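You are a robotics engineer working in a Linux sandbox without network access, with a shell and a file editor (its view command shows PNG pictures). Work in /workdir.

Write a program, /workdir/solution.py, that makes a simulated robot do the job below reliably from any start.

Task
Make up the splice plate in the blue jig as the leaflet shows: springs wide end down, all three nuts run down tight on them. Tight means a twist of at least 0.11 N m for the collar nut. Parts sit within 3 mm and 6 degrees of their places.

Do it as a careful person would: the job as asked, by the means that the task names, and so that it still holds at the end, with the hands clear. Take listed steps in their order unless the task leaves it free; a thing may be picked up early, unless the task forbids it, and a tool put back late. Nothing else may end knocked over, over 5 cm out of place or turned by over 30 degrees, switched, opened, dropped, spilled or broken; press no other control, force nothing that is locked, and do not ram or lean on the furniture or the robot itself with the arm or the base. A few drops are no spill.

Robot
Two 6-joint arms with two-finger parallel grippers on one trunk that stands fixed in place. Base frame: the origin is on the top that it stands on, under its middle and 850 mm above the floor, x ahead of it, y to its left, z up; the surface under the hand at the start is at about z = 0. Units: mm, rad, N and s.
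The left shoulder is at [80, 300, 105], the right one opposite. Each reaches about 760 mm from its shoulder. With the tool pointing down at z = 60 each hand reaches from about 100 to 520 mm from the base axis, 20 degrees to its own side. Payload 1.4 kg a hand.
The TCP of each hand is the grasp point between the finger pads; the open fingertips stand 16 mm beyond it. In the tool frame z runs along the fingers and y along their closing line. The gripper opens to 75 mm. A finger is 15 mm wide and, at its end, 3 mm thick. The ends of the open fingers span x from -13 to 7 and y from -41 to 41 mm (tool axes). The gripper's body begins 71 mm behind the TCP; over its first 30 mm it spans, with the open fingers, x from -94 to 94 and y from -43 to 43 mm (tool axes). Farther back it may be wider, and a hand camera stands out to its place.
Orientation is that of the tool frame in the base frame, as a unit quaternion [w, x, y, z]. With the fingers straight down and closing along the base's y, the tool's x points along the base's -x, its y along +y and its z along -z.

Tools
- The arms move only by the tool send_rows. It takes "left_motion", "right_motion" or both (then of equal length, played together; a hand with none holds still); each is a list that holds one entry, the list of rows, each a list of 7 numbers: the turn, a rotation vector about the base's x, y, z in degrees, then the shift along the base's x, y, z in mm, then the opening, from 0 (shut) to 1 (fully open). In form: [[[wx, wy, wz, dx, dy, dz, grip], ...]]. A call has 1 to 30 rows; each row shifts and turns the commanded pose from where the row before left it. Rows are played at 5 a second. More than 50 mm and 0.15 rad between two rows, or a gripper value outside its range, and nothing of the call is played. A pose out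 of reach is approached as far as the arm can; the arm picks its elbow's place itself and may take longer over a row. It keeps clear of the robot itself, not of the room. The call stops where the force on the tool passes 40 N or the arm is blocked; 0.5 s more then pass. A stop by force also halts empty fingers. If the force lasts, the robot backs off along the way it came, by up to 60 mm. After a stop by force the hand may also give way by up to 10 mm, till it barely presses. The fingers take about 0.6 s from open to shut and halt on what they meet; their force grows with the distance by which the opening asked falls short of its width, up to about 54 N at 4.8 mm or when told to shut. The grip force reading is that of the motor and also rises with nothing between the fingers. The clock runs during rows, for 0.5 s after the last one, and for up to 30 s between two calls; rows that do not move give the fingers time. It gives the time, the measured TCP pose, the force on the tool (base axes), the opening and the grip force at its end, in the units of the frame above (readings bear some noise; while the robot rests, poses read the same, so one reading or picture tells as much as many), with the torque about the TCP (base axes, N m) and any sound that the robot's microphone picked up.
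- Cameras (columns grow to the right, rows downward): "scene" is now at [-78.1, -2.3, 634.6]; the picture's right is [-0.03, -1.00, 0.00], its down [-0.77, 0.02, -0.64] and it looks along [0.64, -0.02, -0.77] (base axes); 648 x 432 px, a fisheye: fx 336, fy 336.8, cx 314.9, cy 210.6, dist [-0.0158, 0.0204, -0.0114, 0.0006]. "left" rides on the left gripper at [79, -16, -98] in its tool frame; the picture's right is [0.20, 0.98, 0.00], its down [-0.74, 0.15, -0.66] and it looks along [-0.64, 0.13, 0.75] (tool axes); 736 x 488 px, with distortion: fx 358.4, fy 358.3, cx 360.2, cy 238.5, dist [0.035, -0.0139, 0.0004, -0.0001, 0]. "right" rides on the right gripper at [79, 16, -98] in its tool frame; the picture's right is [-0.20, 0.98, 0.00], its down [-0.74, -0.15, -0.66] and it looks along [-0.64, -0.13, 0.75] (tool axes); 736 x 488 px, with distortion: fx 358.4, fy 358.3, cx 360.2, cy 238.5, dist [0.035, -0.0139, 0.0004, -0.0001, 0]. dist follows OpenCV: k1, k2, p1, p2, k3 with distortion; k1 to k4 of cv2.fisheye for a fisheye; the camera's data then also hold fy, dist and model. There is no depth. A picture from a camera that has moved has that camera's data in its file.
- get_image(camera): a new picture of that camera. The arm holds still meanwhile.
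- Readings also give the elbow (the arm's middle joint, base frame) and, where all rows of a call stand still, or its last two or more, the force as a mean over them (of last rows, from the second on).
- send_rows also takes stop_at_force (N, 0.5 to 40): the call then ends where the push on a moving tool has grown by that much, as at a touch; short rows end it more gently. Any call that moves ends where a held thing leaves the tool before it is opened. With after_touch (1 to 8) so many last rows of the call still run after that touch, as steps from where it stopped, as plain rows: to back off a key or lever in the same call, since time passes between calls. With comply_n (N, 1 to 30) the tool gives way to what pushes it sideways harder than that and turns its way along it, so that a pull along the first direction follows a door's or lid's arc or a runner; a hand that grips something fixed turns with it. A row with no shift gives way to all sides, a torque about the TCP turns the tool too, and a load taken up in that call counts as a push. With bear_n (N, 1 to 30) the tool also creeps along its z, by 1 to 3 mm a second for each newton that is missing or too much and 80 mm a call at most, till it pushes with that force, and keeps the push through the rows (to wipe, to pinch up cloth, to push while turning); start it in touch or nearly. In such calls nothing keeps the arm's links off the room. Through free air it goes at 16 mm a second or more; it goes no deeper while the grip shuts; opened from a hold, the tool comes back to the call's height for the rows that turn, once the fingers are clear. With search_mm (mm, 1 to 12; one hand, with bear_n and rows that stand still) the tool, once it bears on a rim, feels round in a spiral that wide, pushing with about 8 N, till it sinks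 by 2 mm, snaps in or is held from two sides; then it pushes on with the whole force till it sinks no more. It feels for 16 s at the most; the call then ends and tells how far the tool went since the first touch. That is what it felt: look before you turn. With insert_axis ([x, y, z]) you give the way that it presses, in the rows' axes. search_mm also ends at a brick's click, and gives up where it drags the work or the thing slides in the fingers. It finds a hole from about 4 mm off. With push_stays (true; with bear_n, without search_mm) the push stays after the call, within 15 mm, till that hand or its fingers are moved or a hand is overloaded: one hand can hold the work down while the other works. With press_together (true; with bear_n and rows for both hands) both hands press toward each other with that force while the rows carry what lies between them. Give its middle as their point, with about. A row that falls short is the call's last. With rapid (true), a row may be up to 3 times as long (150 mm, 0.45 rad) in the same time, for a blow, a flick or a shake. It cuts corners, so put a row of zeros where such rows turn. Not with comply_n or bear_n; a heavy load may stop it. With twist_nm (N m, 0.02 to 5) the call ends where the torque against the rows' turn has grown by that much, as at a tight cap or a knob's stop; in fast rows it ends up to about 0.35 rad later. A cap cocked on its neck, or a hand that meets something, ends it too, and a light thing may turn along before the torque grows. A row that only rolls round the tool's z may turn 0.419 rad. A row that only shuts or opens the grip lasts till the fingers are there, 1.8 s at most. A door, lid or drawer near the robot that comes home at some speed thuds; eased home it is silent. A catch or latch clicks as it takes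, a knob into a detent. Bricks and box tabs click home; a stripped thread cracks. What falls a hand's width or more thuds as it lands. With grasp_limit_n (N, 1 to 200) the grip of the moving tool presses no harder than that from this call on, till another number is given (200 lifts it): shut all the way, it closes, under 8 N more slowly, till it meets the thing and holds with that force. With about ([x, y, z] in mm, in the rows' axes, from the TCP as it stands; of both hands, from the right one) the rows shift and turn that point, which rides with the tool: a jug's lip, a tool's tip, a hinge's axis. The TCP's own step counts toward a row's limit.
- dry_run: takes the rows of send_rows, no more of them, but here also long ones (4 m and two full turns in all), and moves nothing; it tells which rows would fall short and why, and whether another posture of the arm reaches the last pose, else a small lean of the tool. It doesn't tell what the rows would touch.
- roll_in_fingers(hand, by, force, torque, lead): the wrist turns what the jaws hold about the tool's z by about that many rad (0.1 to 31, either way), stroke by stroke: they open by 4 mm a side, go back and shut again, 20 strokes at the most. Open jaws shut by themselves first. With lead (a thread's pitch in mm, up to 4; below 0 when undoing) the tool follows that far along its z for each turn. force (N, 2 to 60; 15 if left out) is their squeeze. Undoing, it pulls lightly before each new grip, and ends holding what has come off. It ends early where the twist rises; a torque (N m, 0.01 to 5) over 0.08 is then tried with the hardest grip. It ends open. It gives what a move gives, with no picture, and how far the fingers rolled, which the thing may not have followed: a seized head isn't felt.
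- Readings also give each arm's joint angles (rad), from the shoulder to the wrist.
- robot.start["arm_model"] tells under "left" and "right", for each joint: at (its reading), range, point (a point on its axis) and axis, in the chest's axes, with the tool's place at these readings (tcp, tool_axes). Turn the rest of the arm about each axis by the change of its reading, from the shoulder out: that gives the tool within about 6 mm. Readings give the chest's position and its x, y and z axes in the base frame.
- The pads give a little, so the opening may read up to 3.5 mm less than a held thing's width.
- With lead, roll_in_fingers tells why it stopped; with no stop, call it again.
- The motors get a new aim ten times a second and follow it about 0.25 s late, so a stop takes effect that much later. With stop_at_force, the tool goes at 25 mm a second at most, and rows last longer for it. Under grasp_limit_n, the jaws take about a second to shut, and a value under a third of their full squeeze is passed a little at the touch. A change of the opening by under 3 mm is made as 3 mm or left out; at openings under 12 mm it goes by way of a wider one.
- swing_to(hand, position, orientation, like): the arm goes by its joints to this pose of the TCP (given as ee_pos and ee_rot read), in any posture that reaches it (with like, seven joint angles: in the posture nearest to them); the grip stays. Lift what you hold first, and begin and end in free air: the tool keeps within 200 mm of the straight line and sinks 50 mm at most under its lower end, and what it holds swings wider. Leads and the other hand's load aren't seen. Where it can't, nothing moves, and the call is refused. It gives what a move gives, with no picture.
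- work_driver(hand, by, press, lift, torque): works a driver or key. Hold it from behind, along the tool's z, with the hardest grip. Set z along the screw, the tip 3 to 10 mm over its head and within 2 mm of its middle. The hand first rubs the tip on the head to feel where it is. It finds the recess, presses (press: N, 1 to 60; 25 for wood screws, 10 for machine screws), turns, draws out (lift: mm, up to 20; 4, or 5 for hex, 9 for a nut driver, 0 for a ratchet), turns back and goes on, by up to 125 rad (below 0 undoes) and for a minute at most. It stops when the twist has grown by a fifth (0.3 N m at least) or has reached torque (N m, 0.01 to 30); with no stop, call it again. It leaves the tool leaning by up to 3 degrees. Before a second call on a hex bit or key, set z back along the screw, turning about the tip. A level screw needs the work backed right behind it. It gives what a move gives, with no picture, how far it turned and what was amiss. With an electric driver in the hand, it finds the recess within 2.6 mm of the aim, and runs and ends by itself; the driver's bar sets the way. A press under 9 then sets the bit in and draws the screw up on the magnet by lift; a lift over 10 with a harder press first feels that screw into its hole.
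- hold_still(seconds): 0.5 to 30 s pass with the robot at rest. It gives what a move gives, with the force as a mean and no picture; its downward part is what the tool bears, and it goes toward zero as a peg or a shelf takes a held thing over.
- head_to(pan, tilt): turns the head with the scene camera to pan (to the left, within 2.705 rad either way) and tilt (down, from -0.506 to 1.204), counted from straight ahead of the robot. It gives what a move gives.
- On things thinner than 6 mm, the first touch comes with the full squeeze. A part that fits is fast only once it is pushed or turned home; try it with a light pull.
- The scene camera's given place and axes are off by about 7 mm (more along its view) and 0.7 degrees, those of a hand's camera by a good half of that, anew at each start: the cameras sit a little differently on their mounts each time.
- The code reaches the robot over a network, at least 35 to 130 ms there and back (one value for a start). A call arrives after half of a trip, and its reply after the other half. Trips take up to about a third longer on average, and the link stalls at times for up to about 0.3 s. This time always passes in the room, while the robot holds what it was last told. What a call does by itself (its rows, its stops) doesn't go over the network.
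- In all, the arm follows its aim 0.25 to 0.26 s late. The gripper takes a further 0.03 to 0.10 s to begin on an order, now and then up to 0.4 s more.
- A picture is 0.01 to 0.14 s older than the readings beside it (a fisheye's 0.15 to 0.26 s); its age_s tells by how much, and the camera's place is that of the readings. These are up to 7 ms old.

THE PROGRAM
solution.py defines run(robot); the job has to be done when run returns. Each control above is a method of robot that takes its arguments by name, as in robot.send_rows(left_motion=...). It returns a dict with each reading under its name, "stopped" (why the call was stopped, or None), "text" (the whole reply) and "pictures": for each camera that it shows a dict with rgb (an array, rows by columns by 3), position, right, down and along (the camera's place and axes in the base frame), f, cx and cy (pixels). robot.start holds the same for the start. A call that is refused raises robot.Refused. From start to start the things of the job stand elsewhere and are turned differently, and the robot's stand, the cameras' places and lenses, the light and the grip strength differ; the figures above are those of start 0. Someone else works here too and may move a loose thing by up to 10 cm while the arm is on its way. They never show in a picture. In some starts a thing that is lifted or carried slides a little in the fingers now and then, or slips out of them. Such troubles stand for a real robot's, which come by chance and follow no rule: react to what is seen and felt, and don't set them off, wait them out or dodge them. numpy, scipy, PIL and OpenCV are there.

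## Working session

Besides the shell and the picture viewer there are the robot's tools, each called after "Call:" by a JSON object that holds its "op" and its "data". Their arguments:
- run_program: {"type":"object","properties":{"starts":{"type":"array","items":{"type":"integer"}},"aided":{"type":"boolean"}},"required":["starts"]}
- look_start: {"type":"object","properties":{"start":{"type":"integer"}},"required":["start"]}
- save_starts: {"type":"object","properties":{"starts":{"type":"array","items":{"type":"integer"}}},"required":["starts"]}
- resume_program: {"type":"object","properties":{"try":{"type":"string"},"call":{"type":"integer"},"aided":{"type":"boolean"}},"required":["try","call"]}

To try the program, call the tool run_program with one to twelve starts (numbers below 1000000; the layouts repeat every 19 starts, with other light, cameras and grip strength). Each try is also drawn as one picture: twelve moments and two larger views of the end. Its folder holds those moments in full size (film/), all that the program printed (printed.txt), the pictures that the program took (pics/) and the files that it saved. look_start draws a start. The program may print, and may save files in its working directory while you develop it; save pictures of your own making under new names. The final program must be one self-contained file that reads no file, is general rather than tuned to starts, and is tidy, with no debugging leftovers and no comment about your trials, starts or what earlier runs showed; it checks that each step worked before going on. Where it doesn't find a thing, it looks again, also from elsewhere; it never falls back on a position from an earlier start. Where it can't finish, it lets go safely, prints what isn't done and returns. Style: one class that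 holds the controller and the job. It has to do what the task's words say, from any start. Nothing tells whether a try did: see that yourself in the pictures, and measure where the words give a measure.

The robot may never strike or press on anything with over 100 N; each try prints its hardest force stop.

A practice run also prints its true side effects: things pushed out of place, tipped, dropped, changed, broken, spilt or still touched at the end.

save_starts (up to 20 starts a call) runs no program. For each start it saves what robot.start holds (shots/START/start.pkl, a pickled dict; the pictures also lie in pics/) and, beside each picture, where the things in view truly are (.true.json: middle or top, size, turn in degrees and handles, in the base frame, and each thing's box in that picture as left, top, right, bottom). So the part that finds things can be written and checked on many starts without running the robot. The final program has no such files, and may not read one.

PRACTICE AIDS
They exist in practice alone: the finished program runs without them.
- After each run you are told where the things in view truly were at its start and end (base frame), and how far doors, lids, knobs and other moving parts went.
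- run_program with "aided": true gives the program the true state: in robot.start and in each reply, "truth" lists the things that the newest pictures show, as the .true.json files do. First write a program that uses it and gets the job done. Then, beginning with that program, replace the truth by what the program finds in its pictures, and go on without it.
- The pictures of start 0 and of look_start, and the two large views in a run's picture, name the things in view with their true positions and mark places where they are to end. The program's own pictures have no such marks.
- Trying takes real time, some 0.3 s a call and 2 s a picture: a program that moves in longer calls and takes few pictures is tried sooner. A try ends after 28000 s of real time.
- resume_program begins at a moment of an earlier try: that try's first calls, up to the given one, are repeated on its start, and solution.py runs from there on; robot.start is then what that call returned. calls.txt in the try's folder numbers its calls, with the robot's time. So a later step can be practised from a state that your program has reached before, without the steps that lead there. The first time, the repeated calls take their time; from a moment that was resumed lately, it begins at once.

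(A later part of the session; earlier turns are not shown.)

```bash
cd /workdir && cat src/40_arm.py src/50_job.py src/55_motion.py
```

```text
# ------------------------------------------------------------------------------------------ arm
# Joint angles: azimuth, shoulder, elbow bend, wrist pitch, wrist yaw, roll.

SHOULDER_OUT, SHOULDER_UP, UPPER_ARM, FOREARM, WRIST_LINK = 20.0, 105.0, 264.05, 252.2, 74.0
ELBOW_KINK = np.radians(13.77)
WRIST_IN_TOOL = np.array([-43.0, 0.0, -167.0])
JOINT_LOW = np.radians([-140, -85, 14, -86, -86, -116])
JOINT_HIGH = np.radians([140, 115, 158, 86.5, 86, 116])
DOWN = np.diag([-1.0, 1.0, -1.0])
STILL = np.zeros(6)
TUCKED = np.radians([-19, 95, 78, 0])
TRAVEL_HEIGHT, APPROACH = 100.0, 55.0
STRIDE, PRESS, MOST_LAG, TOUCH = 2.5, 4.0, 6.0, 6.0
SURVEY = ((-40, 130), (-20, 310), (100, 440), (190, 340), (50, 0),
          (-40, -130), (-20, -330), (100, -250), (110, -430), (200, -340))
LOOKOUTS = np.array([(x, y, 20.0) for x, y in (*SURVEY, *product(range(-110, 280, 40), range(-480, 481, 40)))])
LOOKOUTS = LOOKOUTS[leaflet_solid(LOOKOUTS) > 10]
SWINGS, HEADINGS = (0, 55, -55), range(0, 360, 30)


def arm_points(base, joints):
    """The elbow, the wrist's pitch joint and the wrist's centre."""
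    azimuth, shoulder, bend, pitch = joints[:4]
    slopes = shoulder + np.array([0, bend, bend + ELBOW_KINK + pitch])
    lengths = np.array([UPPER_ARM, FOREARM, WRIST_LINK])
    out = SHOULDER_OUT + np.cumsum(lengths * np.sin(slopes))
    return np.c_[base[0] + out * np.cos(azimuth), base[1] + out * np.sin(azimuth),
                 SHOULDER_UP + np.cumsum(lengths * np.cos(slopes))]


def spin(axis, angle):
    cos, sin, (i, j) = np.cos(angle), np.sin(angle), ((axis + 1) % 3, (axis + 2) % 3)
    matrix = np.eye(3)
    matrix[i, i], matrix[i, j], matrix[j, i], matrix[j, j] = cos, -sin, sin, cos
    return matrix


def tool_pose(base, joints):
    rotation = (spin(2, joints[0]) @ spin(1, joints[1:4].sum() + ELBOW_KINK)
                @ spin(0, joints[4]) @ spin(2, joints[5]))
    return pose_of(arm_points(base, joints)[2] - rotation @ WRIST_IN_TOOL, rotation)


def joints_for(base, pose):
    """The joint angles for a tool pose; beyond reach the elbow comes out straight."""
    wrist = apply(pose, WRIST_IN_TOOL) - [base[0], base[1], SHOULDER_UP]
    azimuth = np.arctan2(wrist[1], wrist[0])
    local = spin(2, -azimuth) @ pose[:3, :3]
    slope = np.arctan2(local[0, 2], local[2, 2]) % (2 * np.pi)
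    out = np.hypot(*wrist[:2]) - SHOULDER_OUT - WRIST_LINK * np.sin(slope)
    up = wrist[2] - WRIST_LINK * np.cos(slope)
    bend = np.arccos(np.clip((out ** 2 + up ** 2 - UPPER_ARM ** 2 - FOREARM ** 2) / (2 * UPPER_ARM * FOREARM), -1, 1))
    shoulder = np.arctan2(out, up) - np.arctan2(FOREARM * np.sin(bend), UPPER_ARM + FOREARM * np.cos(bend))
    return np.array([azimuth, shoulder, bend, slope - shoulder - bend - ELBOW_KINK,
                     np.arcsin(np.clip(-local[1, 2], -1, 1)), np.arctan2(local[1, 0], local[1, 1])])


def pointing(yaw, lean=0.0, sway=0.0):
    """The tool's rotation: fingers down, leaning away from the camera and swayed along their closing line."""
    return spin(2, np.radians(yaw)) @ DOWN @ spin(1, -np.radians(lean)) @ spin(0, np.radians(sway))


def joint_errors(joints, errors):
    """How far the true joint angles are from those read: six offsets, and four joints' sag."""
    slopes = np.cumsum(joints[1:4]) + [0, 0, ELBOW_KINK]
    lever = np.sin(slopes)
    sag = [0, lever[0] + 0.7 * lever[1] - 1, lever[1] - 1 + 0.4 * lever[2], lever[2], np.sin(joints[4]), 0]
    return np.radians(errors[:6] + np.r_[0, errors[6:10], 0] * sag)


ERROR_SIGMAS = np.r_[1.2, 2.0, 2.5, 2.5, 2.0, 3.0, 0.8, 0.8, 0.8, 0.8, 1.5, 1.5, 1.5]


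# ------------------------------------------------------------------------------------------ job

class SpliceJob:
    """Drives both arms through the leaflet's steps, checking each with the hand cameras."""

    def __init__(self, robot):
        self.robot = robot
        self.troubles = (RuntimeError, ValueError, cv2.error, robot.Refused)
        self.reading = robot.start
        self.stand = np.eye(4)
        self.state = np.zeros(3 + 2 * len(ERROR_SIGMAS))
        self.covariance = np.diag(np.r_[12.0, 12.0, 2.0, ERROR_SIGMAS, ERROR_SIGMAS] ** 2)
        self.arms = []
        for index, side in enumerate(('left', 'right')):
            first = 3 + index * len(ERROR_SIGMAS)
            arm = SimpleNamespace(side=side, base=np.array(robot.start['arm_model'][side]['point'][0][:2]),
                                  errors=slice(first, first + len(ERROR_SIGMAS)), trim=np.eye(4), grip=1.0,
                                  calibrated=False, held=None, parked=False, last_view=pose_of(EZ * 999))
            arm.mount = inverse(self.read_pose(arm)) @ camera_pose(robot.start['pictures'][side])
            self.arms.append(arm)
        self.loose, self.fitted, self.lost_at, self.vacated = [], [], None, []
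        self.unseen, self.tried, self.touch_ups = dict.fromkeys(SWINGS, LOOKOUTS), [], 0

    # ------------------------------------------------------------------ readings and calibration

    def read_pose(self, arm):
        w, x, y, z = self.reading[f'{arm.side}_ee_rot']
        return pose_of(self.reading[f'{arm.side}_ee_pos'], Rotation.from_quat([x, y, z, w]).as_matrix())

    def opening(self, arm):
        return self.reading[f'{arm.side}_width']

    def footing(self, state):
        """The robot's base frame within the jig's frame."""
        return pose_of((*state[:2], 0), spin(2, np.radians(state[2]))) @ self.stand

    def modelled(self, arm, joints, state):
        errors = state[arm.errors]
        true = tool_pose(arm.base, joints + joint_errors(joints, errors))
        return self.footing(state) @ true @ pose_of(errors[10:])

    def tool(self, arm):
        """Where the tool truly is."""
        return arm.trim @ self.modelled(arm, joints_for(arm.base, self.read_pose(arm)), self.state)

    def joints_at(self, arm, pose):
        """The joint readings at which the tool truly has this pose."""
        errors = self.state[arm.errors]
        true = joints_for(arm.base, inverse(arm.trim @ self.footing(self.state)) @ pose @ pose_of(-errors[10:]))
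        return true - joint_errors(true - joint_errors(true, errors), errors)

    def look(self, arm):
        """Takes a picture with the hand's camera and corrects the arm's model by what is fixed in it."""
        picture = self.robot.get_image(camera=arm.side)['pictures'][arm.side]
        arm.trim = np.eye(4)
        view = make_view(picture, arm.mount)
        self.mask_gripper(view, self.opening(arm))
        view.arm = arm
        self.register(view)
        arm.last_view = view.tool
        return view

    @staticmethod
    def mask_gripper(view, opening):
        """Marks what the gripper hides in a view whose pose is still that in the tool frame."""
        rail = [(x, y, z) for x in (10, -95) for y in (-opening / 2 - 26, opening / 2 + 26) for z in (-57, -68)]
        solids = [finger_corners(opening, side)[:, i:i + 2].reshape(-1, 3)
                  for side in (-1, 1) for i in range(len(FINGER_Z) - 1)]
        for corners in solids + [rail]:
            cv2.fillConvexPoly(view.clear, cv2.convexHull(project(view, corners).round().astype(np.int32)), 0)
        view.clear = cv2.erode(view.clear, np.ones((9, 9), np.uint8))

    def calibrate_mount(self, arm, pictures):
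        """Finds how the camera sits on the hand from pictures of the open fingers; tells whether it did."""
        edges = finger_edges(self.opening(arm))
        views = [make_view(picture, arm.mount) for picture in pictures]
        grain = cv2.GaussianBlur(np.mean([view.grain for view in views], 0), (0, 0), 1.2)
        right, down, along = arm.mount[:3, :3].T
        found = [(match, shift + depth * along) for depth in np.arange(-32, 32.1, 2) for match, shift in best_shifts(
            views[0], placed(pose_of(depth * along), edges), shift_grid(15, 0.5, (right, down)), grain)]
        fingers = pose_of(max(found, key=lambda best: best[0])[1])
        fingers = fit_pose(views, lambda view, pose: placed(pose, edges), fingers, fingers,
                           spread(5, 5, 5, 0.3, 0.3, 0.3), (4, 3, 2, 2, 2))
        if min(max(support(view, half)[0] for view in views) for half in np.split(placed(fingers, edges), 2)) < 0.55:
            return False
        arm.mount = inverse(fingers) @ arm.mount
        return True

    def register(self, view):
        """Sets the view's pose by the jig and the board in it: one Kalman update of the arm's model."""
        arm = view.arm
        joints = joints_for(arm.base, self.read_pose(arm))
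        expected = self.modelled(arm, joints, self.state)
        slopes = np.zeros((6, len(self.state)))
        for index in [0, 1, 2, *range(arm.errors.start, arm.errors.stop)]:
            changed = self.modelled(arm, joints, self.state + 0.01 * np.eye(len(self.state))[index])
            slopes[:, index] = step_between(expected, changed) / 0.01
        doubt = slopes @ self.covariance @ slopes.T + np.diag(np.square([1.0, 1.0, 1.0, 0.3, 0.3, 0.3]))
        stiffness = np.linalg.inv(doubt)
        view.pose = expected @ arm.mount
        eye, solid = view.pose[:3, 3], self.screen(arm, expected)
        board = unhidden(board_edges(), eye, solid, 300)
        border, fine = unhidden(blue_edges(eye), eye, solid, 60), unhidden(jig_edges(), eye, solid, 60)
        blue, green = blueness(view), greenness(view)
        widest = np.clip(4 * np.sqrt(np.trace(doubt[:3, :3])), 20, 60)
        tool = expected
        for reach in [*np.geomspace(widest, 5, 2 + int(widest / 10)), 3, 2, 2]:
            sets = (((border, blue), (board, green)) if reach > 4 else ((fine, None), (board, None)))
            found = [find_edges(view, edges, reach, shade) for edges, shade in sets]
            found = [(points, distance, -gradient) for points, distance, gradient in found]
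            step, information = solve_step(found, tool[:3, 3], stiffness, step_between(expected, tool), reach / 2.5)
            tool = nudged(tool, step)
            view.pose = tool @ arm.mount
        view.anchored = support(view, fine)[0] > 0.4
        if arm.calibrated or view.anchored:
            gain = self.covariance @ slopes.T
            self.state = self.state + gain @ stiffness @ step_between(expected, tool)
            self.covariance -= gain @ information @ np.linalg.inv(np.eye(6) + doubt @ information) @ gain.T
            arm.trim = tool @ inverse(self.modelled(arm, joints, self.state))
        view.tool = self.tool(arm)
        view.pose = view.tool @ arm.mount
        view.opening = self.opening(arm)

    def screen(self, arm, tool, but=None):
        """The solid of all that is known to hide things from a hand's camera."""
        things = [(thing.kind, thing.pose) for thing in self.fitted if thing is not but]
        if arm.held and arm.held is not but:
            things.append((arm.held.kind, tool @ arm.held.pose))

        def solid(points):
            return np.min([jig_solid(points), leaflet_solid(points) - 4]
                          + [kind.solid(apply(inverse(pose), points)) - 1 for kind, pose in things], 0)
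        return solid

    # ------------------------------------------------------------------------------------ motion

    def play(self, arm, steps, **options):
        """Plays steps of the tool in the base frame; tells whether they all ran before a twist ended them."""
        rows = [[*map(float, step[3:]), *map(float, step[:3]), float(arm.grip)] for step in steps]
        for first in range(0, len(rows), 30):
            self.reading = self.robot.send_rows(**{f'{arm.side}_motion': [rows[first:first + 30]]}, **options)
            stopped = self.reading['stopped']
            if arm.held and (self.opening(arm) < arm.held.width - 6 or 'left the tool' in (stopped or '')):
                name, arm.held, self.lost_at = arm.held.kind.name, None, self.tool(arm)[:3, 3]
                raise RuntimeError(f'the {name} slipped out of the fingers')
            if stopped and 'twist_nm' in options and ('twist' in stopped or 'torque' in stopped):
                return False
            if stopped:
                raise RuntimeError(f'the {arm.side} arm was stopped: {stopped}')
        return True

    def step_to(self, arm, pose):
        return step_between(self.read_pose(arm), tool_pose(arm.base, self.joints_at(arm, pose)))

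    def glide(self, arm, pose, pace=20.0, rest=0):
        """Moves the tool straight to a pose, by pace mm a row."""
        step = self.step_to(arm, pose)
        count = int(max(np.linalg.norm(step[:3]) / pace, np.linalg.norm(step[3:]) / min(pace / 2, 8))) + 1
        self.play(arm, [step / count] * count + [STILL] * rest)

    def settle(self, arm, pose, within=0.7, tries=5):
        """Works off what friction and sag leave between the tool and a pose."""
        for _ in range(tries):
            step = self.step_to(arm, pose)
            miss = max(np.linalg.norm(step[:3] * [1, 1, 0.6]), 1.5 * np.linalg.norm(step[3:]))
            if miss < within:
                break
            if miss > 8:
                self.glide(arm, pose, 8, rest=1)
            else:
                self.play(arm, [step * max(0.55, 1 - 1 / miss), STILL])

    def sweep(self, arm, *poses):
        """Moves through poses with all joints turning evenly."""
        joints, path = joints_for(arm.base, self.read_pose(arm)), []
        for pose in poses:
            goal = self.joints_at(arm, pose)
            path += [tool_pose(arm.base, joints + share * (goal - joints)) for share in np.linspace(0, 1, 61)]
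            joints = goal
        steps, last = [], path[0]
        for pose in path:
            step = step_between(last, pose)
            if np.linalg.norm(step[:3]) > 25 or np.linalg.norm(step[3:]) > 4.5 or pose is path[-1]:
                steps.append(step)
                last = pose
        self.play(arm, steps + [STILL])

    def set_opening(self, arm, width, **options):
        arm.grip = np.clip(width / FULL_OPENING, 0, 1)
        self.play(arm, [STILL] * 3, **options)

    def push(self, arm, way):
        """The force with which the tool presses along a way."""
        return -way @ self.footing(self.state)[:3, :3] @ self.reading[f'{arm.side}_wrist_force']

    def advance(self, arm, goal, way=-EZ, gate=None, free=0.0, press=False):
        """Feels the tool along a way to a pose, and tells how many mm short of it it was stopped.

        The line is held until the gate, that many mm before the goal; from there the parts guide it.
        The strides are longer while more than free mm are left. The push is let off unless it is to press.
        """
        lag, waits, least, heading = 0.0, 0, np.inf, np.r_[way @ self.footing(self.state)[:3, :3], 0, 0, 0]
        left = (goal[:3, 3] - self.tool(arm)[:3, 3]) @ way
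        while left > 0.6:
            aside = 0.55 * self.step_to(arm, shifted(goal, -left * way))
            ahead = max(min(STRIDE, 0.85 * left), min(8.0, 0.7 * (left - free)) if free else 0)
            if gate is not None and left - ahead < gate:
                if left > gate - 0.7 and np.linalg.norm(aside[:3]) > 0.35 and waits < 4:
                    ahead, waits = max(0.0, left - gate - 0.5), waits + 1
                elif left < gate - 3:
                    aside *= 0.3
            self.play(arm, [aside + ahead * heading])
            now = (goal[:3, 3] - self.tool(arm)[:3, 3]) @ way
            lag, left, least = max(0.0, lag + ahead - (left - now)), now, min(least + 0.5, self.push(arm, way))
            if lag > MOST_LAG or (self.push(arm, way) > least + TOUCH and lag > 1):
                if not press:
                    self.play(arm, [-0.8 * lag * heading])
                break
        return left

    def roll(self, arm, start, degrees, pace, sink=0.0, **options):
        """Turns the tool from a pose about the upright through its TCP; tells whether it got all the way."""
        path = [tool_pose(arm.base, self.joints_at(arm, nudged(start, share * np.r_[0, 0, -sink, 0, 0, degrees])))
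                for share in np.linspace(0, 1, 2 + int(abs(degrees) / pace))]
        return self.play(arm, [step_between(*pair) for pair in zip(path, path[1:])] + [STILL], **options)
```

```bash
cd /workdir && cat src/60_plan.py src/65_moves.py
```

```text
    # ---------------------------------------------------------------------------------- planning

    def fixed_room(self, points):
        """How near points come to the leaflet, the jig, the wooden rests, the bench's clutter or the robot."""
        robot = [tube(points - self.base_of(arm), 52, -99, 0, 170) for arm in self.arms]
        return np.min([leaflet_solid(points) - 7, jig_solid(points) - 0.5, rests_solid(points) - 1,
                       clutter_solid(points), *robot])

    def parts_about(self, but):
        """Points on all the parts but one."""
        return np.vstack([EZ * -999] + [points_on(thing) for thing in without(self.loose + self.fitted, but)])

    def ground(self, points):
        """The solid of all that a part may lie on or against."""
        plates = [box(apply(inverse(thing.pose), points), 125, 24, -99, PLATE.height)
                  for thing in self.loose + self.fitted if thing.kind is PLATE]
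        feet = [box(points - self.base_of(arm), 42, 105, -99, 99) for arm in self.arms]
        return np.min([fixtures_solid(points), leaflet_solid(points), clutter_solid(points), *plates, *feet], 0)

    def room(self, poses, opening, load=None, but=None):
        """The room that a hand and its load have at these poses, and their height over the board or bench."""
        cloud = np.array([apply(pose, self.outline(opening, load)) for pose in poses])
        spare, parts = self.fixed_room(cloud), self.parts_about(but)
        for pose in poses:
            near = apply(inverse(pose), parts[np.linalg.norm(parts - pose[:3, 3], axis=1) < 190])
            spare = min(spare, hand_solid(near, opening).min(initial=99) - 1.5)
            if load:
                spare = min(spare, load.kind.solid(apply(inverse(load.pose), near)).min(initial=99))
        return spare, board_solid(cloud).min()

    def strain(self, arm, pose):
        """How awkward a pose is for the arm's joints; infinite beyond their limits."""
        joints = self.joints_at(arm, pose)
        slack = np.degrees(np.minimum(joints - JOINT_LOW, JOINT_HIGH - joints))
        if slack.min() < 0:
            return np.inf
        links = apply(self.footing(self.state), arm_points(arm.base, joints))
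        if leaflet_solid(np.vstack([np.linspace(*links[:2], 6), links[2]])).min() < 48:
            return np.inf
        return np.clip(np.array([5, 5, 25, 4, 5, 12]) - slack, 0, None) @ [1, 1, 0.6, 1.5, 1, 0.5]

    def eased(self, arm, pose):
        """The pose, leant outward about the fingertips and drawn in, as far as the arm's joints demand."""
        for _ in range(12):
            joints = self.joints_at(arm, pose)
            outward, aside, _ = (self.footing(self.state)[:3, :3] @ spin(2, joints[0])).T
            excess = np.degrees(joints[3] - JOINT_HIGH[3]) + 1
            if excess > 0.1:
                pose = backed(nudged(backed(pose, -FINGER_TIP), np.r_[0, 0, 0, -excess * aside]), FINGER_TIP)
            elif joints[2] < JOINT_LOW[2] + 0.03:
                pose = shifted(pose, -5 * outward)
            else:
                break
        return pose

    @staticmethod
    def outline(opening, load):
        """Points on a hand and on its load, in the tool frame."""
        return np.vstack([hand_points(round(opening))] + ([points_on(load)] if load else []))

    def free_way(self, arm, poses):
        """The least room on the way through these poses when the joints turn evenly."""
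        joints = [self.joints_at(arm, pose) for pose in poses]
        way = [arm.trim @ self.modelled(arm, angles, self.state) for start, end in zip(joints, joints[1:])
               for angles in np.linspace(start, end, 3 + int(np.abs(end - start).max() / 0.05))[1:-1]]
        return min(self.room(way, max(self.opening(arm), arm.grip * FULL_OPENING), arm.held))

    def lifted(self, arm, pose):
        """The pose raised till the hand and its load pass over all that stands on the board."""
        bottom = apply(pose, self.outline(self.opening(arm), arm.held))[:, 2].min()
        return self.eased(arm, shifted(pose, EZ * max(0.0, TRAVEL_HEIGHT - bottom)))

    def tucked(self, arm, pose):
        """A pose near the arm's own base, in the same direction and with the same roll."""
        joints = self.joints_at(arm, pose)
        return self.modelled(arm, np.r_[joints[0], TUCKED, joints[5]], self.state)

    def route(self, arm, goal):
        """Takes the hand to a pose in free air, round the leaflet if need be."""
        def ways_out(pose):
            high = self.lifted(arm, pose)
            back = shifted(high, EX * min(0.0, max(-130.0, 10 - high[0, 3])))
            return [[], [high], [high, back], [high, back, self.tucked(arm, back)], [high, self.tucked(arm, high)]]

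        if gap(self.tool(arm), goal) > 80:
            arm.trim = np.eye(4)
        start, goal, best = self.tool(arm), self.eased(arm, goal), (-np.inf, None)
        needed = min(self.room([start, goal], self.opening(arm), arm.held))
        needed = min(12.0, needed - 0.2 * abs(needed))
        for way in sorted((out + back[::-1] for out, back in product(ways_out(start), ways_out(goal))), key=len):
            if best[0] < needed and all(self.strain(arm, pose) < np.inf for pose in way):
                best = max(best, (self.free_way(arm, [start, *way, goal]), way), key=lambda found: found[0])
        if best[0] < min(0.0, needed) - 3:
            raise RuntimeError(f'there is no free way for the {arm.side} arm')
        self.sweep(arm, *best[1], goal)

    def park(self, arm):
        if not arm.parked:
            self.route(arm, self.modelled(arm, np.r_[np.sign(arm.base[1]) * 0.7, TUCKED, 0], self.state))
            arm.parked = True

    def travel(self, arm, goal):
        """Takes the hand to a pose in free air, with the other one out of its way."""
        self.park(*without(self.arms, arm))
        arm.parked = False
        self.route(arm, goal)

    def vantage(self, arm, point, distance, swing=0.0):
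        """The cost and the pose of the best view of a point, turned by about swing from straight on."""
        aim = apply(arm.mount, distance * unit(np.array([0, -0.33, 1])))
        ahead = bearing(point - apply(self.footing(self.state), [*arm.base, 0]))
        best = (np.inf, None)
        for cost, yaw, lean in sorted((abs(yaw - swing) / 10 + abs(lean) / 3, yaw, lean)
                                      for yaw in range(-90, 91, 15) for lean in range(-20, 51, 10)):
            if cost >= best[0]:
                break
            rotation = pointing(ahead + yaw, lean)
            pose = pose_of(point - rotation @ aim, rotation)
            cost += self.strain(arm, pose)
            sight = np.linspace(point, apply(pose, arm.mount[:3, 3]), 20)
            if cost < best[0] and leaflet_solid(sight).min() > 5:
                if apply(pose, hand_points(FULL_OPENING))[:, 2].min() > 75 and self.room([pose], FULL_OPENING)[0] > 12:
                    best = (cost, pose)
        return best

    # ------------------------------------------------------------------------------ getting ready

    def find_jig(self):
        """Draws both hands back and finds the jig with the head's camera."""
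        for arm in self.arms:
            pose = self.read_pose(arm)
            joints = joints_for(arm.base, pose)
            self.glide(arm, shifted(pose, EX * min(0.0, 240 - pose[0, 3])), 30)
            self.sweep(arm, tool_pose(arm.base, np.r_[np.sign(arm.base[1]) * 0.7, TUCKED, joints[5]]))
            arm.parked = True
        best = (0.0, None)
        for pan in (0.2, 0.8, -0.5):
            self.reading = self.robot.head_to(pan=pan, tilt=0.9)
            self.reading = self.robot.hold_still(seconds=0.5)
            picture = self.robot.get_image(camera='scene')['pictures']['scene']
            best = max(best, jig_in(make_view(picture, camera_pose(picture))), key=lambda found: found[0])
            if best[0] > 0.45:
                break
        if best[0] < 0.15:
            raise RuntimeError('the jig was not found')
        self.stand = inverse(best[1])

    def calibrate(self, arm):
        """Learns how the camera sits on the hand and how far the joints' readings are off."""
        pictures, mounted, good = [self.robot.start['pictures'][arm.side]], False, 0
        near = np.clip(self.base_of(arm)[1], -80, 80)
        for y, distance, swing in ((near / 2, 270, 0), (near, 230, 55), (near, 230, -55), (0, 240, 0), (near, 300, 25)):
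            _, pose = self.vantage(arm, np.array([0, y, JIG_TOP]), distance, swing)
            if pose is not None and good < 3:
                if not mounted:
                    pictures.append(self.robot.get_image(camera=arm.side)['pictures'][arm.side])
                    mounted = self.calibrate_mount(arm, pictures)
                self.travel(arm, pose)
                good += self.look(arm).anchored
                arm.calibrated = mounted and good > 0

    # ------------------------------------------------------------------------------ finding parts

    def missing(self, least_match):
        """The kinds of which not all parts are set in, or known with this match and likely to be real."""
        known = self.fitted + [thing for thing in self.loose if thing.match > least_match and promising(thing)]
        return [kind for kind in STEPS if sum(thing.kind is kind for thing in known) < kind.count]

    def note(self, thing):
        """Keeps a thing that was seen, unless something that is better known has its place."""
        if thing.match > FAINT and not any(clash(thing, other) for other in self.fitted):
            rivals = [other for other in self.loose if clash(thing, other)]
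            if thing.match > best_of(rivals).match:
                denials = sum(np.linalg.norm(middle(thing.kind, thing.pose) - point) < 21 for point in self.vacated)
                thing.failures = max([denials] + [other.failures for other in rivals])
                self.loose = [other for other in self.loose if not clash(thing, other)] + [thing]

    def quiet(self, view, but=None):
        """The view without the fixtures and without the parts that are surely known, but for one."""
        things = self.fitted + [thing for thing in without(self.loose, but) if thing.match > SURE]
        plates = [placed(thing.pose, plate_edges(EZ)) for thing in things if thing.kind is PLATE]
        return hushed(view, np.vstack([fixture_edges(), *plates]),
                      [thing for thing in things if thing.kind is not PLATE])

    def scan(self, view):
        """Notes the loose parts that a picture shows."""
        if PLATE in self.missing(0.7):
            self.note(find_plate(view))
        kinds, tried = without(self.missing(np.inf), PLATE), [EZ * 999]
        for _ in range(14):
            rest = self.quiet(view)
            spots = [spot for spot in busy_spots(rest) if np.linalg.norm(spot - tried, axis=1).min() > 18]
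            if not spots:
                break
            tried.append(spots[0])
            thing = recognise(rest, spots[0], kinds, self.ground)
            shown = in_sight(view, project(view, points_on(thing))).mean() if thing.kind else 0
            if shown > (0.7 if thing.match > SURE else 0.93):
                self.note(thing)

    def inspect_point(self, point, distance, swing=0.0):
        """A picture of a point from the hand that sees it best, or None."""
        views = [(*self.vantage(arm, point, distance, swing), arm) for arm in self.working()]
        _, pose, arm = min(views, key=lambda view: view[0] + 3 * view[2].parked)
        if pose is None:
            return None
        arm.grip = 1.0
        self.travel(arm, pose)
        return self.look(arm)

    def search(self, kinds, least_match, swings=SWINGS, near=None):
        """Looks over the board, or only near a point, until all of these kinds are known with this match."""
        for swing in swings:
            while len(self.unseen[swing]) and any(kind in kinds for kind in self.missing(least_match)):
                point, rest = self.unseen[swing][0], self.unseen[swing][1:]
                if near is not None and np.linalg.norm((point - near)[:2]) > 110:
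                    break
                view = self.inspect_point(point, 270, swing)
                self.unseen[swing] = rest[~well_seen(view, rest)] if view else rest
                if view:
                    self.scan(view)

    # ---------------------------------------------------------------------------- choosing a move

    def awkwardness(self, arm, pose, opening, thing, give=0.0):
        """The cost of having the hand at a pose by a thing; infinite where it lacks more room than give."""
        cost = self.strain(arm, pose)
        if cost == np.inf:
            return cost
        spare, ground = self.room([pose], opening, but=thing)
        lack = max(0.0, -spare, -ground - 3)
        return cost + 1.5 * max(0.0, 7 - spare) + max(0.0, -ground) + 10 * lack if lack <= give else np.inf

    def grips(self, thing, most_lean=180, give=0.0):
        """The grips that the arms can take on a loose thing, the easiest first."""
        kind, up, tilt, found = thing.kind, thing.pose[2, :3], lean_of(thing.pose), []
        level_line = bearing(up) if 8 < tilt < 172 else 0.0
        for way in kind.holds:
            down, depth = -EZ, way.depth
            if tilt > 60:
                down, depth = -up, min(depth, apply(thing.pose, EZ * way.level)[2] - lowest(kind, thing.pose) - 0.6)
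            for yaw, lean in product(np.arange(0, 360, way.step) + level_line * (way.step < 20),
                                     [lean for lean in way.leans if abs(lean) <= most_lean]):
                rotation = pointing(yaw, lean)
                (_, across, along), (x, _, z) = up @ rotation, down @ rotation
                if along > -0.55 or abs(across) > 0.33 or z < 0.3:
                    continue
                bite = min(way.bite, (depth - max(FINGER_NEAR * x, FINGER_FAR[-1] * x)) / z)
                pose = pose_of(EZ * way.level - rotation[:, 2] * (FINGER_TIP - bite), rotation)
                tool = thing.pose @ pose
                # Fingers that close across the plate would find no floor beside a washer that lies on it.
                if kind is WASHER and on_jig(thing) and abs(tool[1, 1]) < 0.9:
                    continue
                cost = way.cost + np.degrees(np.arccos(min(-along, 1))) / 5 + 25 * abs(across)
                cost += 6 * sum(np.linalg.norm(step_between(tool, other)) < 20 for other in self.tried)
                if tilt < 60:
                    # The camera sees a bolt's head best when the fingers close along it.
                    cost += abs(lean) / 12 + 5 * rotation[1, 1] ** 2 if kind is BOLT else abs(lean) / 4
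                found += [SimpleNamespace(arm=arm, pose=pose, hold=way, lean=lean, give=give, taking=None,
                                          opening=way.width + spare, cost=cost + self.detour(arm, tool) + extra)
                          for arm, (spare, extra) in product(self.working(), ((19, 0), (11, 4)))]
        return sorted(found, key=lambda grip: grip.cost)

    def detour(self, arm, pose):
        """The cost of turning a hand that is already near to this pose; the most for one that is not."""
        step = step_between(arm.last_view, pose)
        return 6.0 if np.linalg.norm(step[:3]) > 90 else min(6.0, np.linalg.norm(step[3:]) / 4)

    def best_move(self, thing, grips, goals_for):
        """Of the grips the one that is best both to take and to reach one of its goals with; or None."""
        best, onward = (np.inf, None), {}
        for grip in grips:
            if grip.cost >= best[0]:
                break
            if grip.taking is None:
                pose = thing.pose @ grip.pose
                grip.taking = self.strain(grip.arm, backed(pose, 25)) / 2
                if grip.taking < np.inf:
                    grip.taking += self.awkwardness(grip.arm, pose, grip.opening, thing, grip.give)
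            key = (grip.arm.side, id(grip.hold), grip.lean, round(bearing(grip.pose[:3, 1])) % thing.kind.repeat)
            if grip.cost + grip.taking < best[0]:
                if key not in onward:
                    onward[key], _ = self.best_goal(grip.arm, thing, inverse(grip.pose), goals_for(grip),
                                                    grip.hold.width + 11)
                best = min(best, (grip.cost + grip.taking + onward[key], grip), key=lambda found: found[0])
        return best[1] and SimpleNamespace(grip=best[1], goals_for=goals_for, direct=False)

    def best_goal(self, arm, thing, held, goals, opening):
        """Of the poses for a part that is held so, the cost of the best and that pose."""
        best = (np.inf, None)
        for cost, goal in goals:
            pose = goal @ inverse(held)
            if cost < best[0] and pose[2, 2] < -0.5:
                roll = self.joints_at(arm, pose)[5]
                cost += self.strain(arm, shifted(pose, EZ * 12)) / 2 + abs(roll + (1.6 if thing.kind is NUT else 0))
                if cost < best[0]:
                    cost += self.awkwardness(arm, pose, opening, thing)
                best = min(best, (cost, goal), key=lambda found: found[0])
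        return best

    @staticmethod
    def seats(kind, place):
        """The like poses of a part as it enters its place, each with its cost."""
        height = max(kind.seat, kind.mouth - 20) + 3
        return [(0.0, pose_of((0, place, height), turn(EZ, yaw + 90))) for yaw in range(0, 360, kind.repeat)]

    def direct_move(self, thing, place):
        """The best move that takes an upright thing straight to a place, or None."""
        kind = thing.kind
        arms = [self.nearest_arm(EY * place)] if kind is NUT else self.arms
        grips = [grip for grip in self.grips(thing, kind.most_lean)
                 if grip.hold.width == kind.holds[0].width and any(grip.arm is arm for arm in arms)]
        return self.best_move(thing, grips, lambda _: self.seats(kind, place))

    def relay_spots(self, thing, place):
        """Free points on the board from which a part can be taken straight to a place, each with its cost."""
        arm, now = self.nearest_arm(EY * place), thing.pose
        base, parts, spots = self.base_of(arm), np.vstack([self.parts_about(thing), *self.vacated[-3:]]), []
        for x, y in product((-66, -20, 30, 190), range(-390, 391, 30)):
            spot = np.array([x, y, BOARD_TOP])
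            distance = np.linalg.norm(spot - now[:3, 3])
            spare = min(self.fixed_room(spot + shift_grid(20, 10) + [0, 0, 9]),
                        np.linalg.norm(parts[:, :2] - spot[:2], axis=1).min() - 30)
            if spare > 6 and np.linalg.norm(spot - base) > 170 and (distance > 25 or lean_of(now) > 8):
                strain = self.strain(arm, pose_of(spot + [0, 0, 22], pointing(bearing(spot - base))))
                thing.pose = pose_of(spot)
                if strain < np.inf and self.direct_move(thing, place):
                    spots.append((strain + max(0.0, 25 - spare) / 2 + distance / 60, spot))
                thing.pose = now
        return sorted(spots, key=lambda spot: spot[0])

    def working(self):
        return [arm for arm in self.arms if arm.calibrated]

    def nearest_arm(self, point):
        return min(self.working(), key=lambda arm: np.linalg.norm(point - self.base_of(arm)))

    def base_of(self, arm):
        return apply(self.footing(self.state), [*arm.base, 0])

    def lay_goals(self, kind, grip, tilts, spots, headings=HEADINGS):
        """Poses on the spots for a gripped part, tilted about the fingers' closing line toward the headings."""
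        goals, reaches = [], [np.linalg.norm(spot - self.base_of(grip.arm)) for _, spot in spots]
        near = [(cost + max(0.0, reach - 360) / 10, spot) for (cost, spot), reach in zip(spots, reaches) if reach < 470]
        for (cost, spot), tilt in product(sorted(near, key=lambda spot: spot[0])[:4], tilts):
            rotation = turn(EY, tilt) @ turn(EZ, 90 - bearing(grip.pose[:3, 1]))
            drop = lowest(kind, pose_of((0, 0, 0), rotation))
            for heading in headings:
                pose = pose_of((0, 0, -drop), turn(EZ, heading + 180 * (tilt < 0)) @ rotation)
                goals.append((cost + abs(tilt) / 4, shifted(pose, spot - middle(kind, pose) * [1, 1, 0])))
        return sorted(goals, key=lambda goal: goal[0])

    def stand_up(self, thing, grips, spots):
        """The best move that leaves a thing upright on one of the spots, or None."""
        return self.best_move(thing, grips, partial(self.lay_goals, thing.kind, tilts=thing.kind.rights_from, spots=spots))

    def turn_over(self, thing, grips, spots):
        """A move that leaves a thing on its side, where and how it can then be stood up; or None."""
        kind, now, tilts = thing.kind, thing.pose, (thing.kind.side, -thing.kind.side)
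        for spot, heading in product(spots[:12:2], range(0, 360, 45)):
            goals_for = partial(self.lay_goals, kind, tilts=tilts, spots=[spot], headings=[heading])
            move = self.best_move(thing, grips, goals_for)
            if move:
                thing.pose = goals_for(move.grip)[0][1]
                onward = self.stand_up(thing, self.grips(thing), spots)
                thing.pose = now
                if onward and onward.grip.taking < 12:
                    return move
        return None

    def plan(self, thing, place):
        """The next move for a loose thing: into the jig if it can, else to where it lies better; or None."""
        kind = thing.kind
        move = (lean_of(thing.pose) < 8 or kind in (PLATE, WASHER)) and self.direct_move(thing, place)
        if move:
            move.direct = True
        if move or kind is PLATE:
            return move
        spots = self.relay_spots(thing, place)
        # Where there is no grip with room to spare, the fingers may feel their way until they touch.
        for give in (0.0, 2.0, 4.5, 7.0):
            grips = self.grips(thing, give=give)
            move = self.stand_up(thing, grips, spots) or (kind.side and self.turn_over(thing, grips, spots))
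            if move:
                return move
        return None
```

```bash
cd /workdir && cat src/70_measure.py src/75_handle.py
```

```text
    # --------------------------------------------------------------------------------- measuring

    @staticmethod
    def refit(view, thing, screen=None):
        """A loose thing fitted anew, near to where and how it was last seen."""
        kind, level = thing.kind, abs(thing.pose[2, 2]) > 0.99
        poses = [pose_of(thing.pose[:3, 3], rotation) for family in kind.attitudes for rotation in family
                 if level and rotation[2, 2] * thing.pose[2, 2] > 0.98]
        poses = poses or [nudged(thing.pose, np.r_[0, 0, 0, 0, 0, yaw]) for yaw in (-4, 0, 4)]
        tilt = 0.7 if level else 4
        return best_fit(view, kind, poses, shift_grid(13, 1), (3, 3, 2, tilt, tilt, 15), screen)

    def locate(self, view, thing, doubt=False):
        """Measures a loose thing in a close picture that does not hide it; in doubt, also how it may lie otherwise."""
        kind, screen = thing.kind, self.screen(view.arm, view.tool)
        if shown_share(view, thing, screen) < 0.5 and not on_jig(thing):
            return
        rest = view if kind is PLATE or on_jig(thing) else self.quiet(view, thing)
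        best = self.refit(rest, thing, screen)
        enough = FAIR if on_jig(thing) else SURE if not doubt else 0.75 if lean_of(thing.pose) < 8 else np.inf
        if best.match < enough:
            other = (find_plate(view) if kind is PLATE else
                     recognise(self.quiet(view, thing), middle(kind, thing.pose), [kind], self.ground, 16))
            best = other if other.match > max(FAINT, best.match - 0.04 * doubt) else best
        if best.match < FAINT and (best.match < TRACE or thing.match < FAIR or is_bare_board(view, best)):
            self.forget(thing)
            self.scan(view)
            raise RuntimeError(f'the {kind.name} is no longer where it was seen')
        same = np.linalg.norm(middle(kind, best.pose) - middle(kind, thing.pose)) < 8
        thing.pose, thing.match = best.pose, max(best.match, same * thing.match)
        # A thing that was misjudged from afar may be known twice.
        for other in without(self.loose, thing):
            if other.kind is kind and gap(other.pose, thing.pose) < 70 and shown_share(view, other, screen) > 0.8:
                if self.refit(hushed(view, fixture_edges(), [thing]), other, screen).match < TRACE:
                    self.loose = without(self.loose, other)

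    def forget(self, thing):
        """Drops a thing from those that are known; if it was surely there, it is sought round that place."""
        self.loose = without(self.loose, thing)
        self.vacated.append(middle(thing.kind, thing.pose))
        if thing.match > FAIR:
            self.lost_at = self.vacated[-1]

    def check_load(self, view):
        """Measures how the held part lies in the fingers, in which it may have slid or swung."""
        arm, tool = view.arm, view.tool
        kind, pose = arm.held.kind, tool @ arm.held.pose
        bare = SimpleNamespace(**{**vars(view), 'clear': np.ones_like(view.clear)})
        others = self.screen(arm, tool, arm.held)

        def screen(points):
            return np.minimum(finger_solid(apply(inverse(tool), points), view.opening) - 0.8, others(points))

        across, pad = tool[:3, 1], backed(tool, 3 - FINGER_TIP)
        down = unit(-EZ + across[2] * across)
        axes = np.array([np.cross(across, down), across, down]).T
        sigmas = (2, 0.5, 1.5, 0.7, 2.5, 4 if kind in (BOLT, SPRING) else 0.7)
        depths, yaws = (range(-6, 31, 3), (-20, 0, 20)) if kind is BOLT else (range(-6, 10, 3), [0])
        best = refined(bare, kind, pose, sigmas, screen, axes)
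        for slides, pitches, margin in ((depths if kind is BOLT else [0], [0], 0.04), (depths, [0], 0.1),
                                        (depths, [-4, 4] if kind is PLATE else [-30, -14, 14, 30], 0.14)):
            if margin < 0.1 or best.match < 0.38:
                starts = [nudged(pad, np.r_[slide * down, pitch * across]) @ inverse(pad) @ pose
                          @ pose_of(rotation=turn(EZ, yaw)) for slide, pitch, yaw in product(slides, pitches, yaws)]
                other = best_fit(bare, kind, starts, shift_grid(5, 0.7, [axes[:, 0]]), sigmas, screen, axes)
                best = other if other.match > max(best.match + margin, FAINT) else best
        arm.held.match = best.match
        if best.match > TRACE:
            arm.held.pose = inverse(tool) @ best.pose

    def check_bolt(self, view, place):
        """Measures where the tip of the bolt at a place is, by what shows of it above the other parts."""
        bolt, *above = [thing for thing in self.fitted if thing.place == place or thing.kind is PLATE]
        top = max(thing.kind.seat + thing.kind.height for thing in above)
        others = self.screen(view.arm, view.tool, bolt)
        upright = pose_of((*bolt.pose[:2, 3], BOLT.seat), turn(EZ, 90))
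        fit = refined(view, BOLT, upright, (1.2, 1.2, 0.3, 0.3, 0.3, 2),
                      lambda points: np.minimum(others(points), points[..., 2] - top - 1))
        if fit.match > 0.3:
            bolt.pose = fit.pose
        return apply(bolt.pose, EZ * BOLT.height)[:2]

    def check_seat(self, view, kind, place):
        """The part of this kind as a picture shows it at a place: on its seat, or stuck on its way there."""
        screen, rotations = self.screen(view.arm, view.tool), [turn(EZ, 90)]
        if kind in (SPRING, NUT):
            rotations = kind.attitudes[0]
        heights = np.arange(kind.seat, NUT_DOWN - 1, -2.5) if kind is NUT else [kind.seat]
        poses = [pose_of((0, place, height), rotation) for height, rotation in product(heights, rotations)]
        sigmas = (2, 2, 1.5 if kind is NUT else 0.3, 0.7, 0.7, 15 if len(rotations) > 1 else 2)
        seated = best_fit(view, kind, poses, shift_grid(2 if kind in (BOLT, NUT) else 5, 0.7), sigmas, screen)
        if kind is not BOLT:
            return seated
        poses = [nudged(pose_of((0, place, height), turn(EZ, 90)), np.r_[0, 0, 0, turn_step])
                 for height, turn_step in product((FRAME_TOP - 4, FRAME_TOP), shift_grid(20, 10))]
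        stuck = best_fit(view, kind, poses, shift_grid(4, 1), (2, 2, 1, 4, 4, 6), screen)
        return stuck if stuck.match > seated.match + 0.06 else seated

    def inspect_place(self, kind, place, seen=NOTHING):
        """The best sight of a part of this kind at a place, from as many sides as it takes."""
        for swing in SWINGS:
            view = seen.match < FAIR and self.inspect_point(np.array([0, place, kind.seat + 10]), 190, swing)
            if view:
                seen = best_of([seen, self.check_seat(view, kind, place)])
        return seen

    # ---------------------------------------------------------------------------------- handling

    def approach(self, thing, place):
        """Brings a hand over a loose thing and measures it; returns the move that is planned for it."""
        glances = 0
        for visit in range(5):
            before = thing.pose
            move = (visit or thing.failures < 2 or has_entered(thing, place)) and self.plan(thing, place)
            if move:
                arm = move.grip.arm
                arm.grip = min(1.0, move.grip.opening / FULL_OPENING)
                self.travel(arm, backed(before @ move.grip.pose, APPROACH))
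                view = self.look(arm)
            elif glances < 2:
                glances += 1
                view = self.inspect_point(middle(thing.kind, before), 210, SWINGS[(thing.failures + glances + 1) % 3])
            else:
                break
            if view:
                self.locate(view, thing, doubt=True)
            if move and self.follow(thing, before, move.grip):
                return move
        raise RuntimeError(f'the {thing.kind.name} cannot be gripped where it lies')

    def follow(self, thing, before, grip):
        """Carries a grip over to a thing's new measure; tells whether that is near enough for the grip to do."""
        repeat = thing.kind.repeat if thing.kind.repeat > 15 and lean_of(before) < 60 else 2
        goal = max((thing.pose @ pose_of(rotation=turn(EZ, own)) for own in range(0, 360, repeat)),
                   key=lambda pose: np.sum(pose[:3, :3] * before[:3, :3])) @ grip.pose
        step, grip.pose = step_between(before @ grip.pose, goal), inverse(thing.pose) @ goal
        return (np.linalg.norm(step[:3]) < 14 and np.linalg.norm(step[3:]) < 12
                and self.awkwardness(grip.arm, goal, grip.opening, thing, grip.give + 2) < np.inf)

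    def take(self, thing, grip):
        """Closes the hand on a loose thing that it is over."""
        arm, kind, before = grip.arm, thing.kind, thing.pose
        self.glide(arm, backed(before @ grip.pose, kind.height - grip.hold.level + grip.hold.bite + 6), 8, rest=1)
        self.locate(self.look(arm), thing)
        goal = pose_of(middle(kind, thing.pose) - middle(kind, before)) @ before @ grip.pose
        self.tried.append(goal)
        # A part that lies flat is gripped with the fingertips just off what it lies on, which they feel for.
        beyond = 3.5 if grip.hold.bite < 3 else 0.0
        short = self.advance(arm, backed(goal, -beyond), goal[:3, 2], free=4 + beyond)
        if short > 8:
            raise RuntimeError(f'the fingers met something on their way to the {kind.name}')
        if beyond:
            self.ease_off(arm)
        elif short < 1:
            self.settle(arm, goal, 1.5, 2)
        self.set_opening(arm, 0, grasp_limit_n=kind.squeeze)
        if abs(self.opening(arm) - grip.hold.width) > 3.5:
            raise RuntimeError(f'the fingers closed badly on the {kind.name}')
        held, yaw = inverse(self.tool(arm)) @ thing.pose, bearing(thing.pose[:3, 0])
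        held[1, 3] -= apply(held, EZ * grip.hold.level)[1]
        arm.held = SimpleNamespace(kind=kind, pose=held, width=self.opening(arm), home=thing.pose,
                                   facing=turn(EZ, yaw - wrapped(yaw - 90, kind.repeat)), failures=thing.failures)
        self.loose, self.tried = without(self.loose, thing), self.tried[:-1]

    def ease_off(self, arm):
        """Raises the tool until it has just left what it pressed on."""
        start = self.tool(arm)[2, 3]
        for _ in range(6):
            if self.tool(arm)[2, 3] < start + 0.4:
                self.play(arm, [np.r_[0, 0, 0.6, 0, 0, 0]])

    def lift(self, arm, height=30.0):
        self.glide(arm, self.eased(arm, shifted(self.tool(arm), EZ * height)), 6)

    def withdraw(self, arm, wider=14.0):
        """Opens the fingers and draws the hand back along them."""
        self.set_opening(arm, self.opening(arm) + wider)
        self.glide(arm, backed(self.tool(arm), 25), 6)
        self.glide(arm, self.eased(arm, backed(self.tool(arm), APPROACH - 25)), 10, rest=1)

    def let_go(self, arm):
        """Leaves the held thing where it is, among the loose ones, and returns it."""
        thing, arm.held = arm.held, None
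        thing.pose, thing.match = self.tool(arm) @ thing.pose, 1.0
        self.loose.append(thing)
        self.withdraw(arm)
        return thing

    def lay_down(self, arm, goals_for):
        """Sets the held part down at the best of the poses that suit its grip, else where it came from."""
        self.check_load(self.look(arm))
        goals = goals_for(SimpleNamespace(arm=arm, pose=inverse(arm.held.pose)))
        _, goal = self.best_goal(arm, arm.held, arm.held.pose, goals, self.opening(arm) + 12)
        goal = arm.held.home if goal is None else goal
        self.travel(arm, shifted(goal, EZ * 40) @ inverse(arm.held.pose))
        self.check_load(self.look(arm))
        self.glide(arm, shifted(goal, EZ * 14) @ inverse(arm.held.pose), 8)
        for _ in range(3):
            if self.advance(arm, shifted(goal, EZ * -12) @ inverse(arm.held.pose)) < 18:
                break
        thing = self.let_go(arm)
        self.locate(self.look(arm), thing, doubt=True)

    @staticmethod
    def over(arm, spot, height):
        """The tool's pose that holds its part upright over a spot, with its underside at a height."""
        return pose_of((*spot, height), arm.held.facing) @ inverse(arm.held.pose)

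    def underside(self, arm):
        return (self.tool(arm) @ arm.held.pose)[2, 3]

    def wriggle(self, arm):
        """Presses the held part lightly, and circles and twists it, so that it slips off a rim that it sticks on."""
        start, share = self.underside(arm), np.linspace(0, 1, 25)
        swell, angle, zero = np.sin(np.pi * share), 4 * np.pi * share, np.zeros(25)
        path = np.c_[2.8 * swell * np.cos(angle), 2.8 * swell * np.sin(angle), -PRESS * np.minimum(1, 5 * share),
                     zero, zero, arm.held.kind.twist * swell * np.sin(1.5 * angle)]
        self.play(arm, [*np.diff(path, axis=0), STILL])
        self.play(arm, [np.r_[0, 0, 0.8 * max(0.0, PRESS + self.underside(arm) - start), 0, 0, 0]])

    def enter(self, arm, place):
        """Brings the held part over its place and feels it into the pocket or onto the bolt."""
        kind, spot = arm.held.kind, (0, place)
        _, seat = self.best_goal(arm, arm.held, arm.held.pose, self.seats(kind, place), self.opening(arm) + 12)
        if seat is None:
            raise RuntimeError(f'the {kind.name} lies awkwardly in the fingers')
        arm.held.facing = seat[:3, :3]
        self.travel(arm, self.over(arm, spot, kind.mouth + 32))
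        view = self.look(arm)
        self.check_load(view)
        if kind not in (BOLT, PLATE):
            spot = self.check_bolt(view, place)
        for aim in np.add(spot, ((0, 0), (0, 0), (1.5, 0), (-1.5, 0), (0, 1.5), (0, -1.5))):
            self.advance(arm, self.over(arm, aim, kind.mouth + 7), free=3)
            self.check_load(self.look(arm))
            inside = self.over(arm, aim, kind.mouth - 6)
            if self.advance(arm, inside, gate=7.5, press=kind is NUT) > 2 and kind is not NUT:
                self.wriggle(arm)
                self.advance(arm, inside, gate=np.inf)
            if self.underside(arm) < entry_height(kind):
                return
            self.glide(arm, self.over(arm, aim, kind.mouth + 16), 6)
        raise RuntimeError(f'the {kind.name} does not enter its place')

    def lower(self, arm, place):
        """Brings a part that has entered its place down on the middle of its seat."""
        kind, spot = arm.held.kind, (0, place)
        gate = np.inf if kind in (BOLT, PLATE) else None
        if kind is not BOLT:
            self.advance(arm, self.over(arm, spot, kind.seat + 7), gate=gate, free=3)
            self.check_load(self.look(arm))
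            self.settle(arm, self.over(arm, spot, max(self.underside(arm), kind.seat + 4)), 0.6, 4)
        for allowance in (3, 4.5, 4.5):
            self.advance(arm, self.over(arm, spot, kind.seat - 10), gate=gate)
            if self.underside(arm) < kind.seat + allowance:
                if kind is not PLATE:
                    self.settle(arm, self.over(arm, spot, self.underside(arm) + 0.5), 0.6, 4)
                return
            if gate:
                self.wriggle(arm)
        raise RuntimeError(f'the {kind.name} does not go down to its seat')

    def lower_washer(self, arm, place):
        """Brings a washer down its bolt. The fingertips reach below it, and stay off the plate lest they drag it."""
        for clearance in (4.0, 2.2):
            tips = apply(self.tool(arm), hand_points(round(self.opening(arm))))[:, 2].min()
            goal = self.over(arm, (0, place), WASHER.seat + clearance + max(0.0, self.underside(arm) - tips))
            if self.advance(arm, goal, free=3) > 5:
                raise RuntimeError('the washer does not go down to its seat')
            if clearance > 3:
                self.check_load(self.look(arm))
        if lean_of(self.tool(arm) @ arm.held.pose) > 12:
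            raise RuntimeError('the washer has swung in the fingers')
        self.settle(arm, goal, 0.5, 4)

    def release(self, arm, place):
        """Lets go of a part on its seat, and measures how it sits there."""
        thing = self.let_go(arm)
        seen = self.inspect_place(thing.kind, place, self.check_seat(self.look(arm), thing.kind, place))
        if seen.match < FAINT:
            self.forget(thing)
            raise RuntimeError(f'the {thing.kind.name} has not stayed at its place')
        thing.pose = seen.pose
        return thing
```

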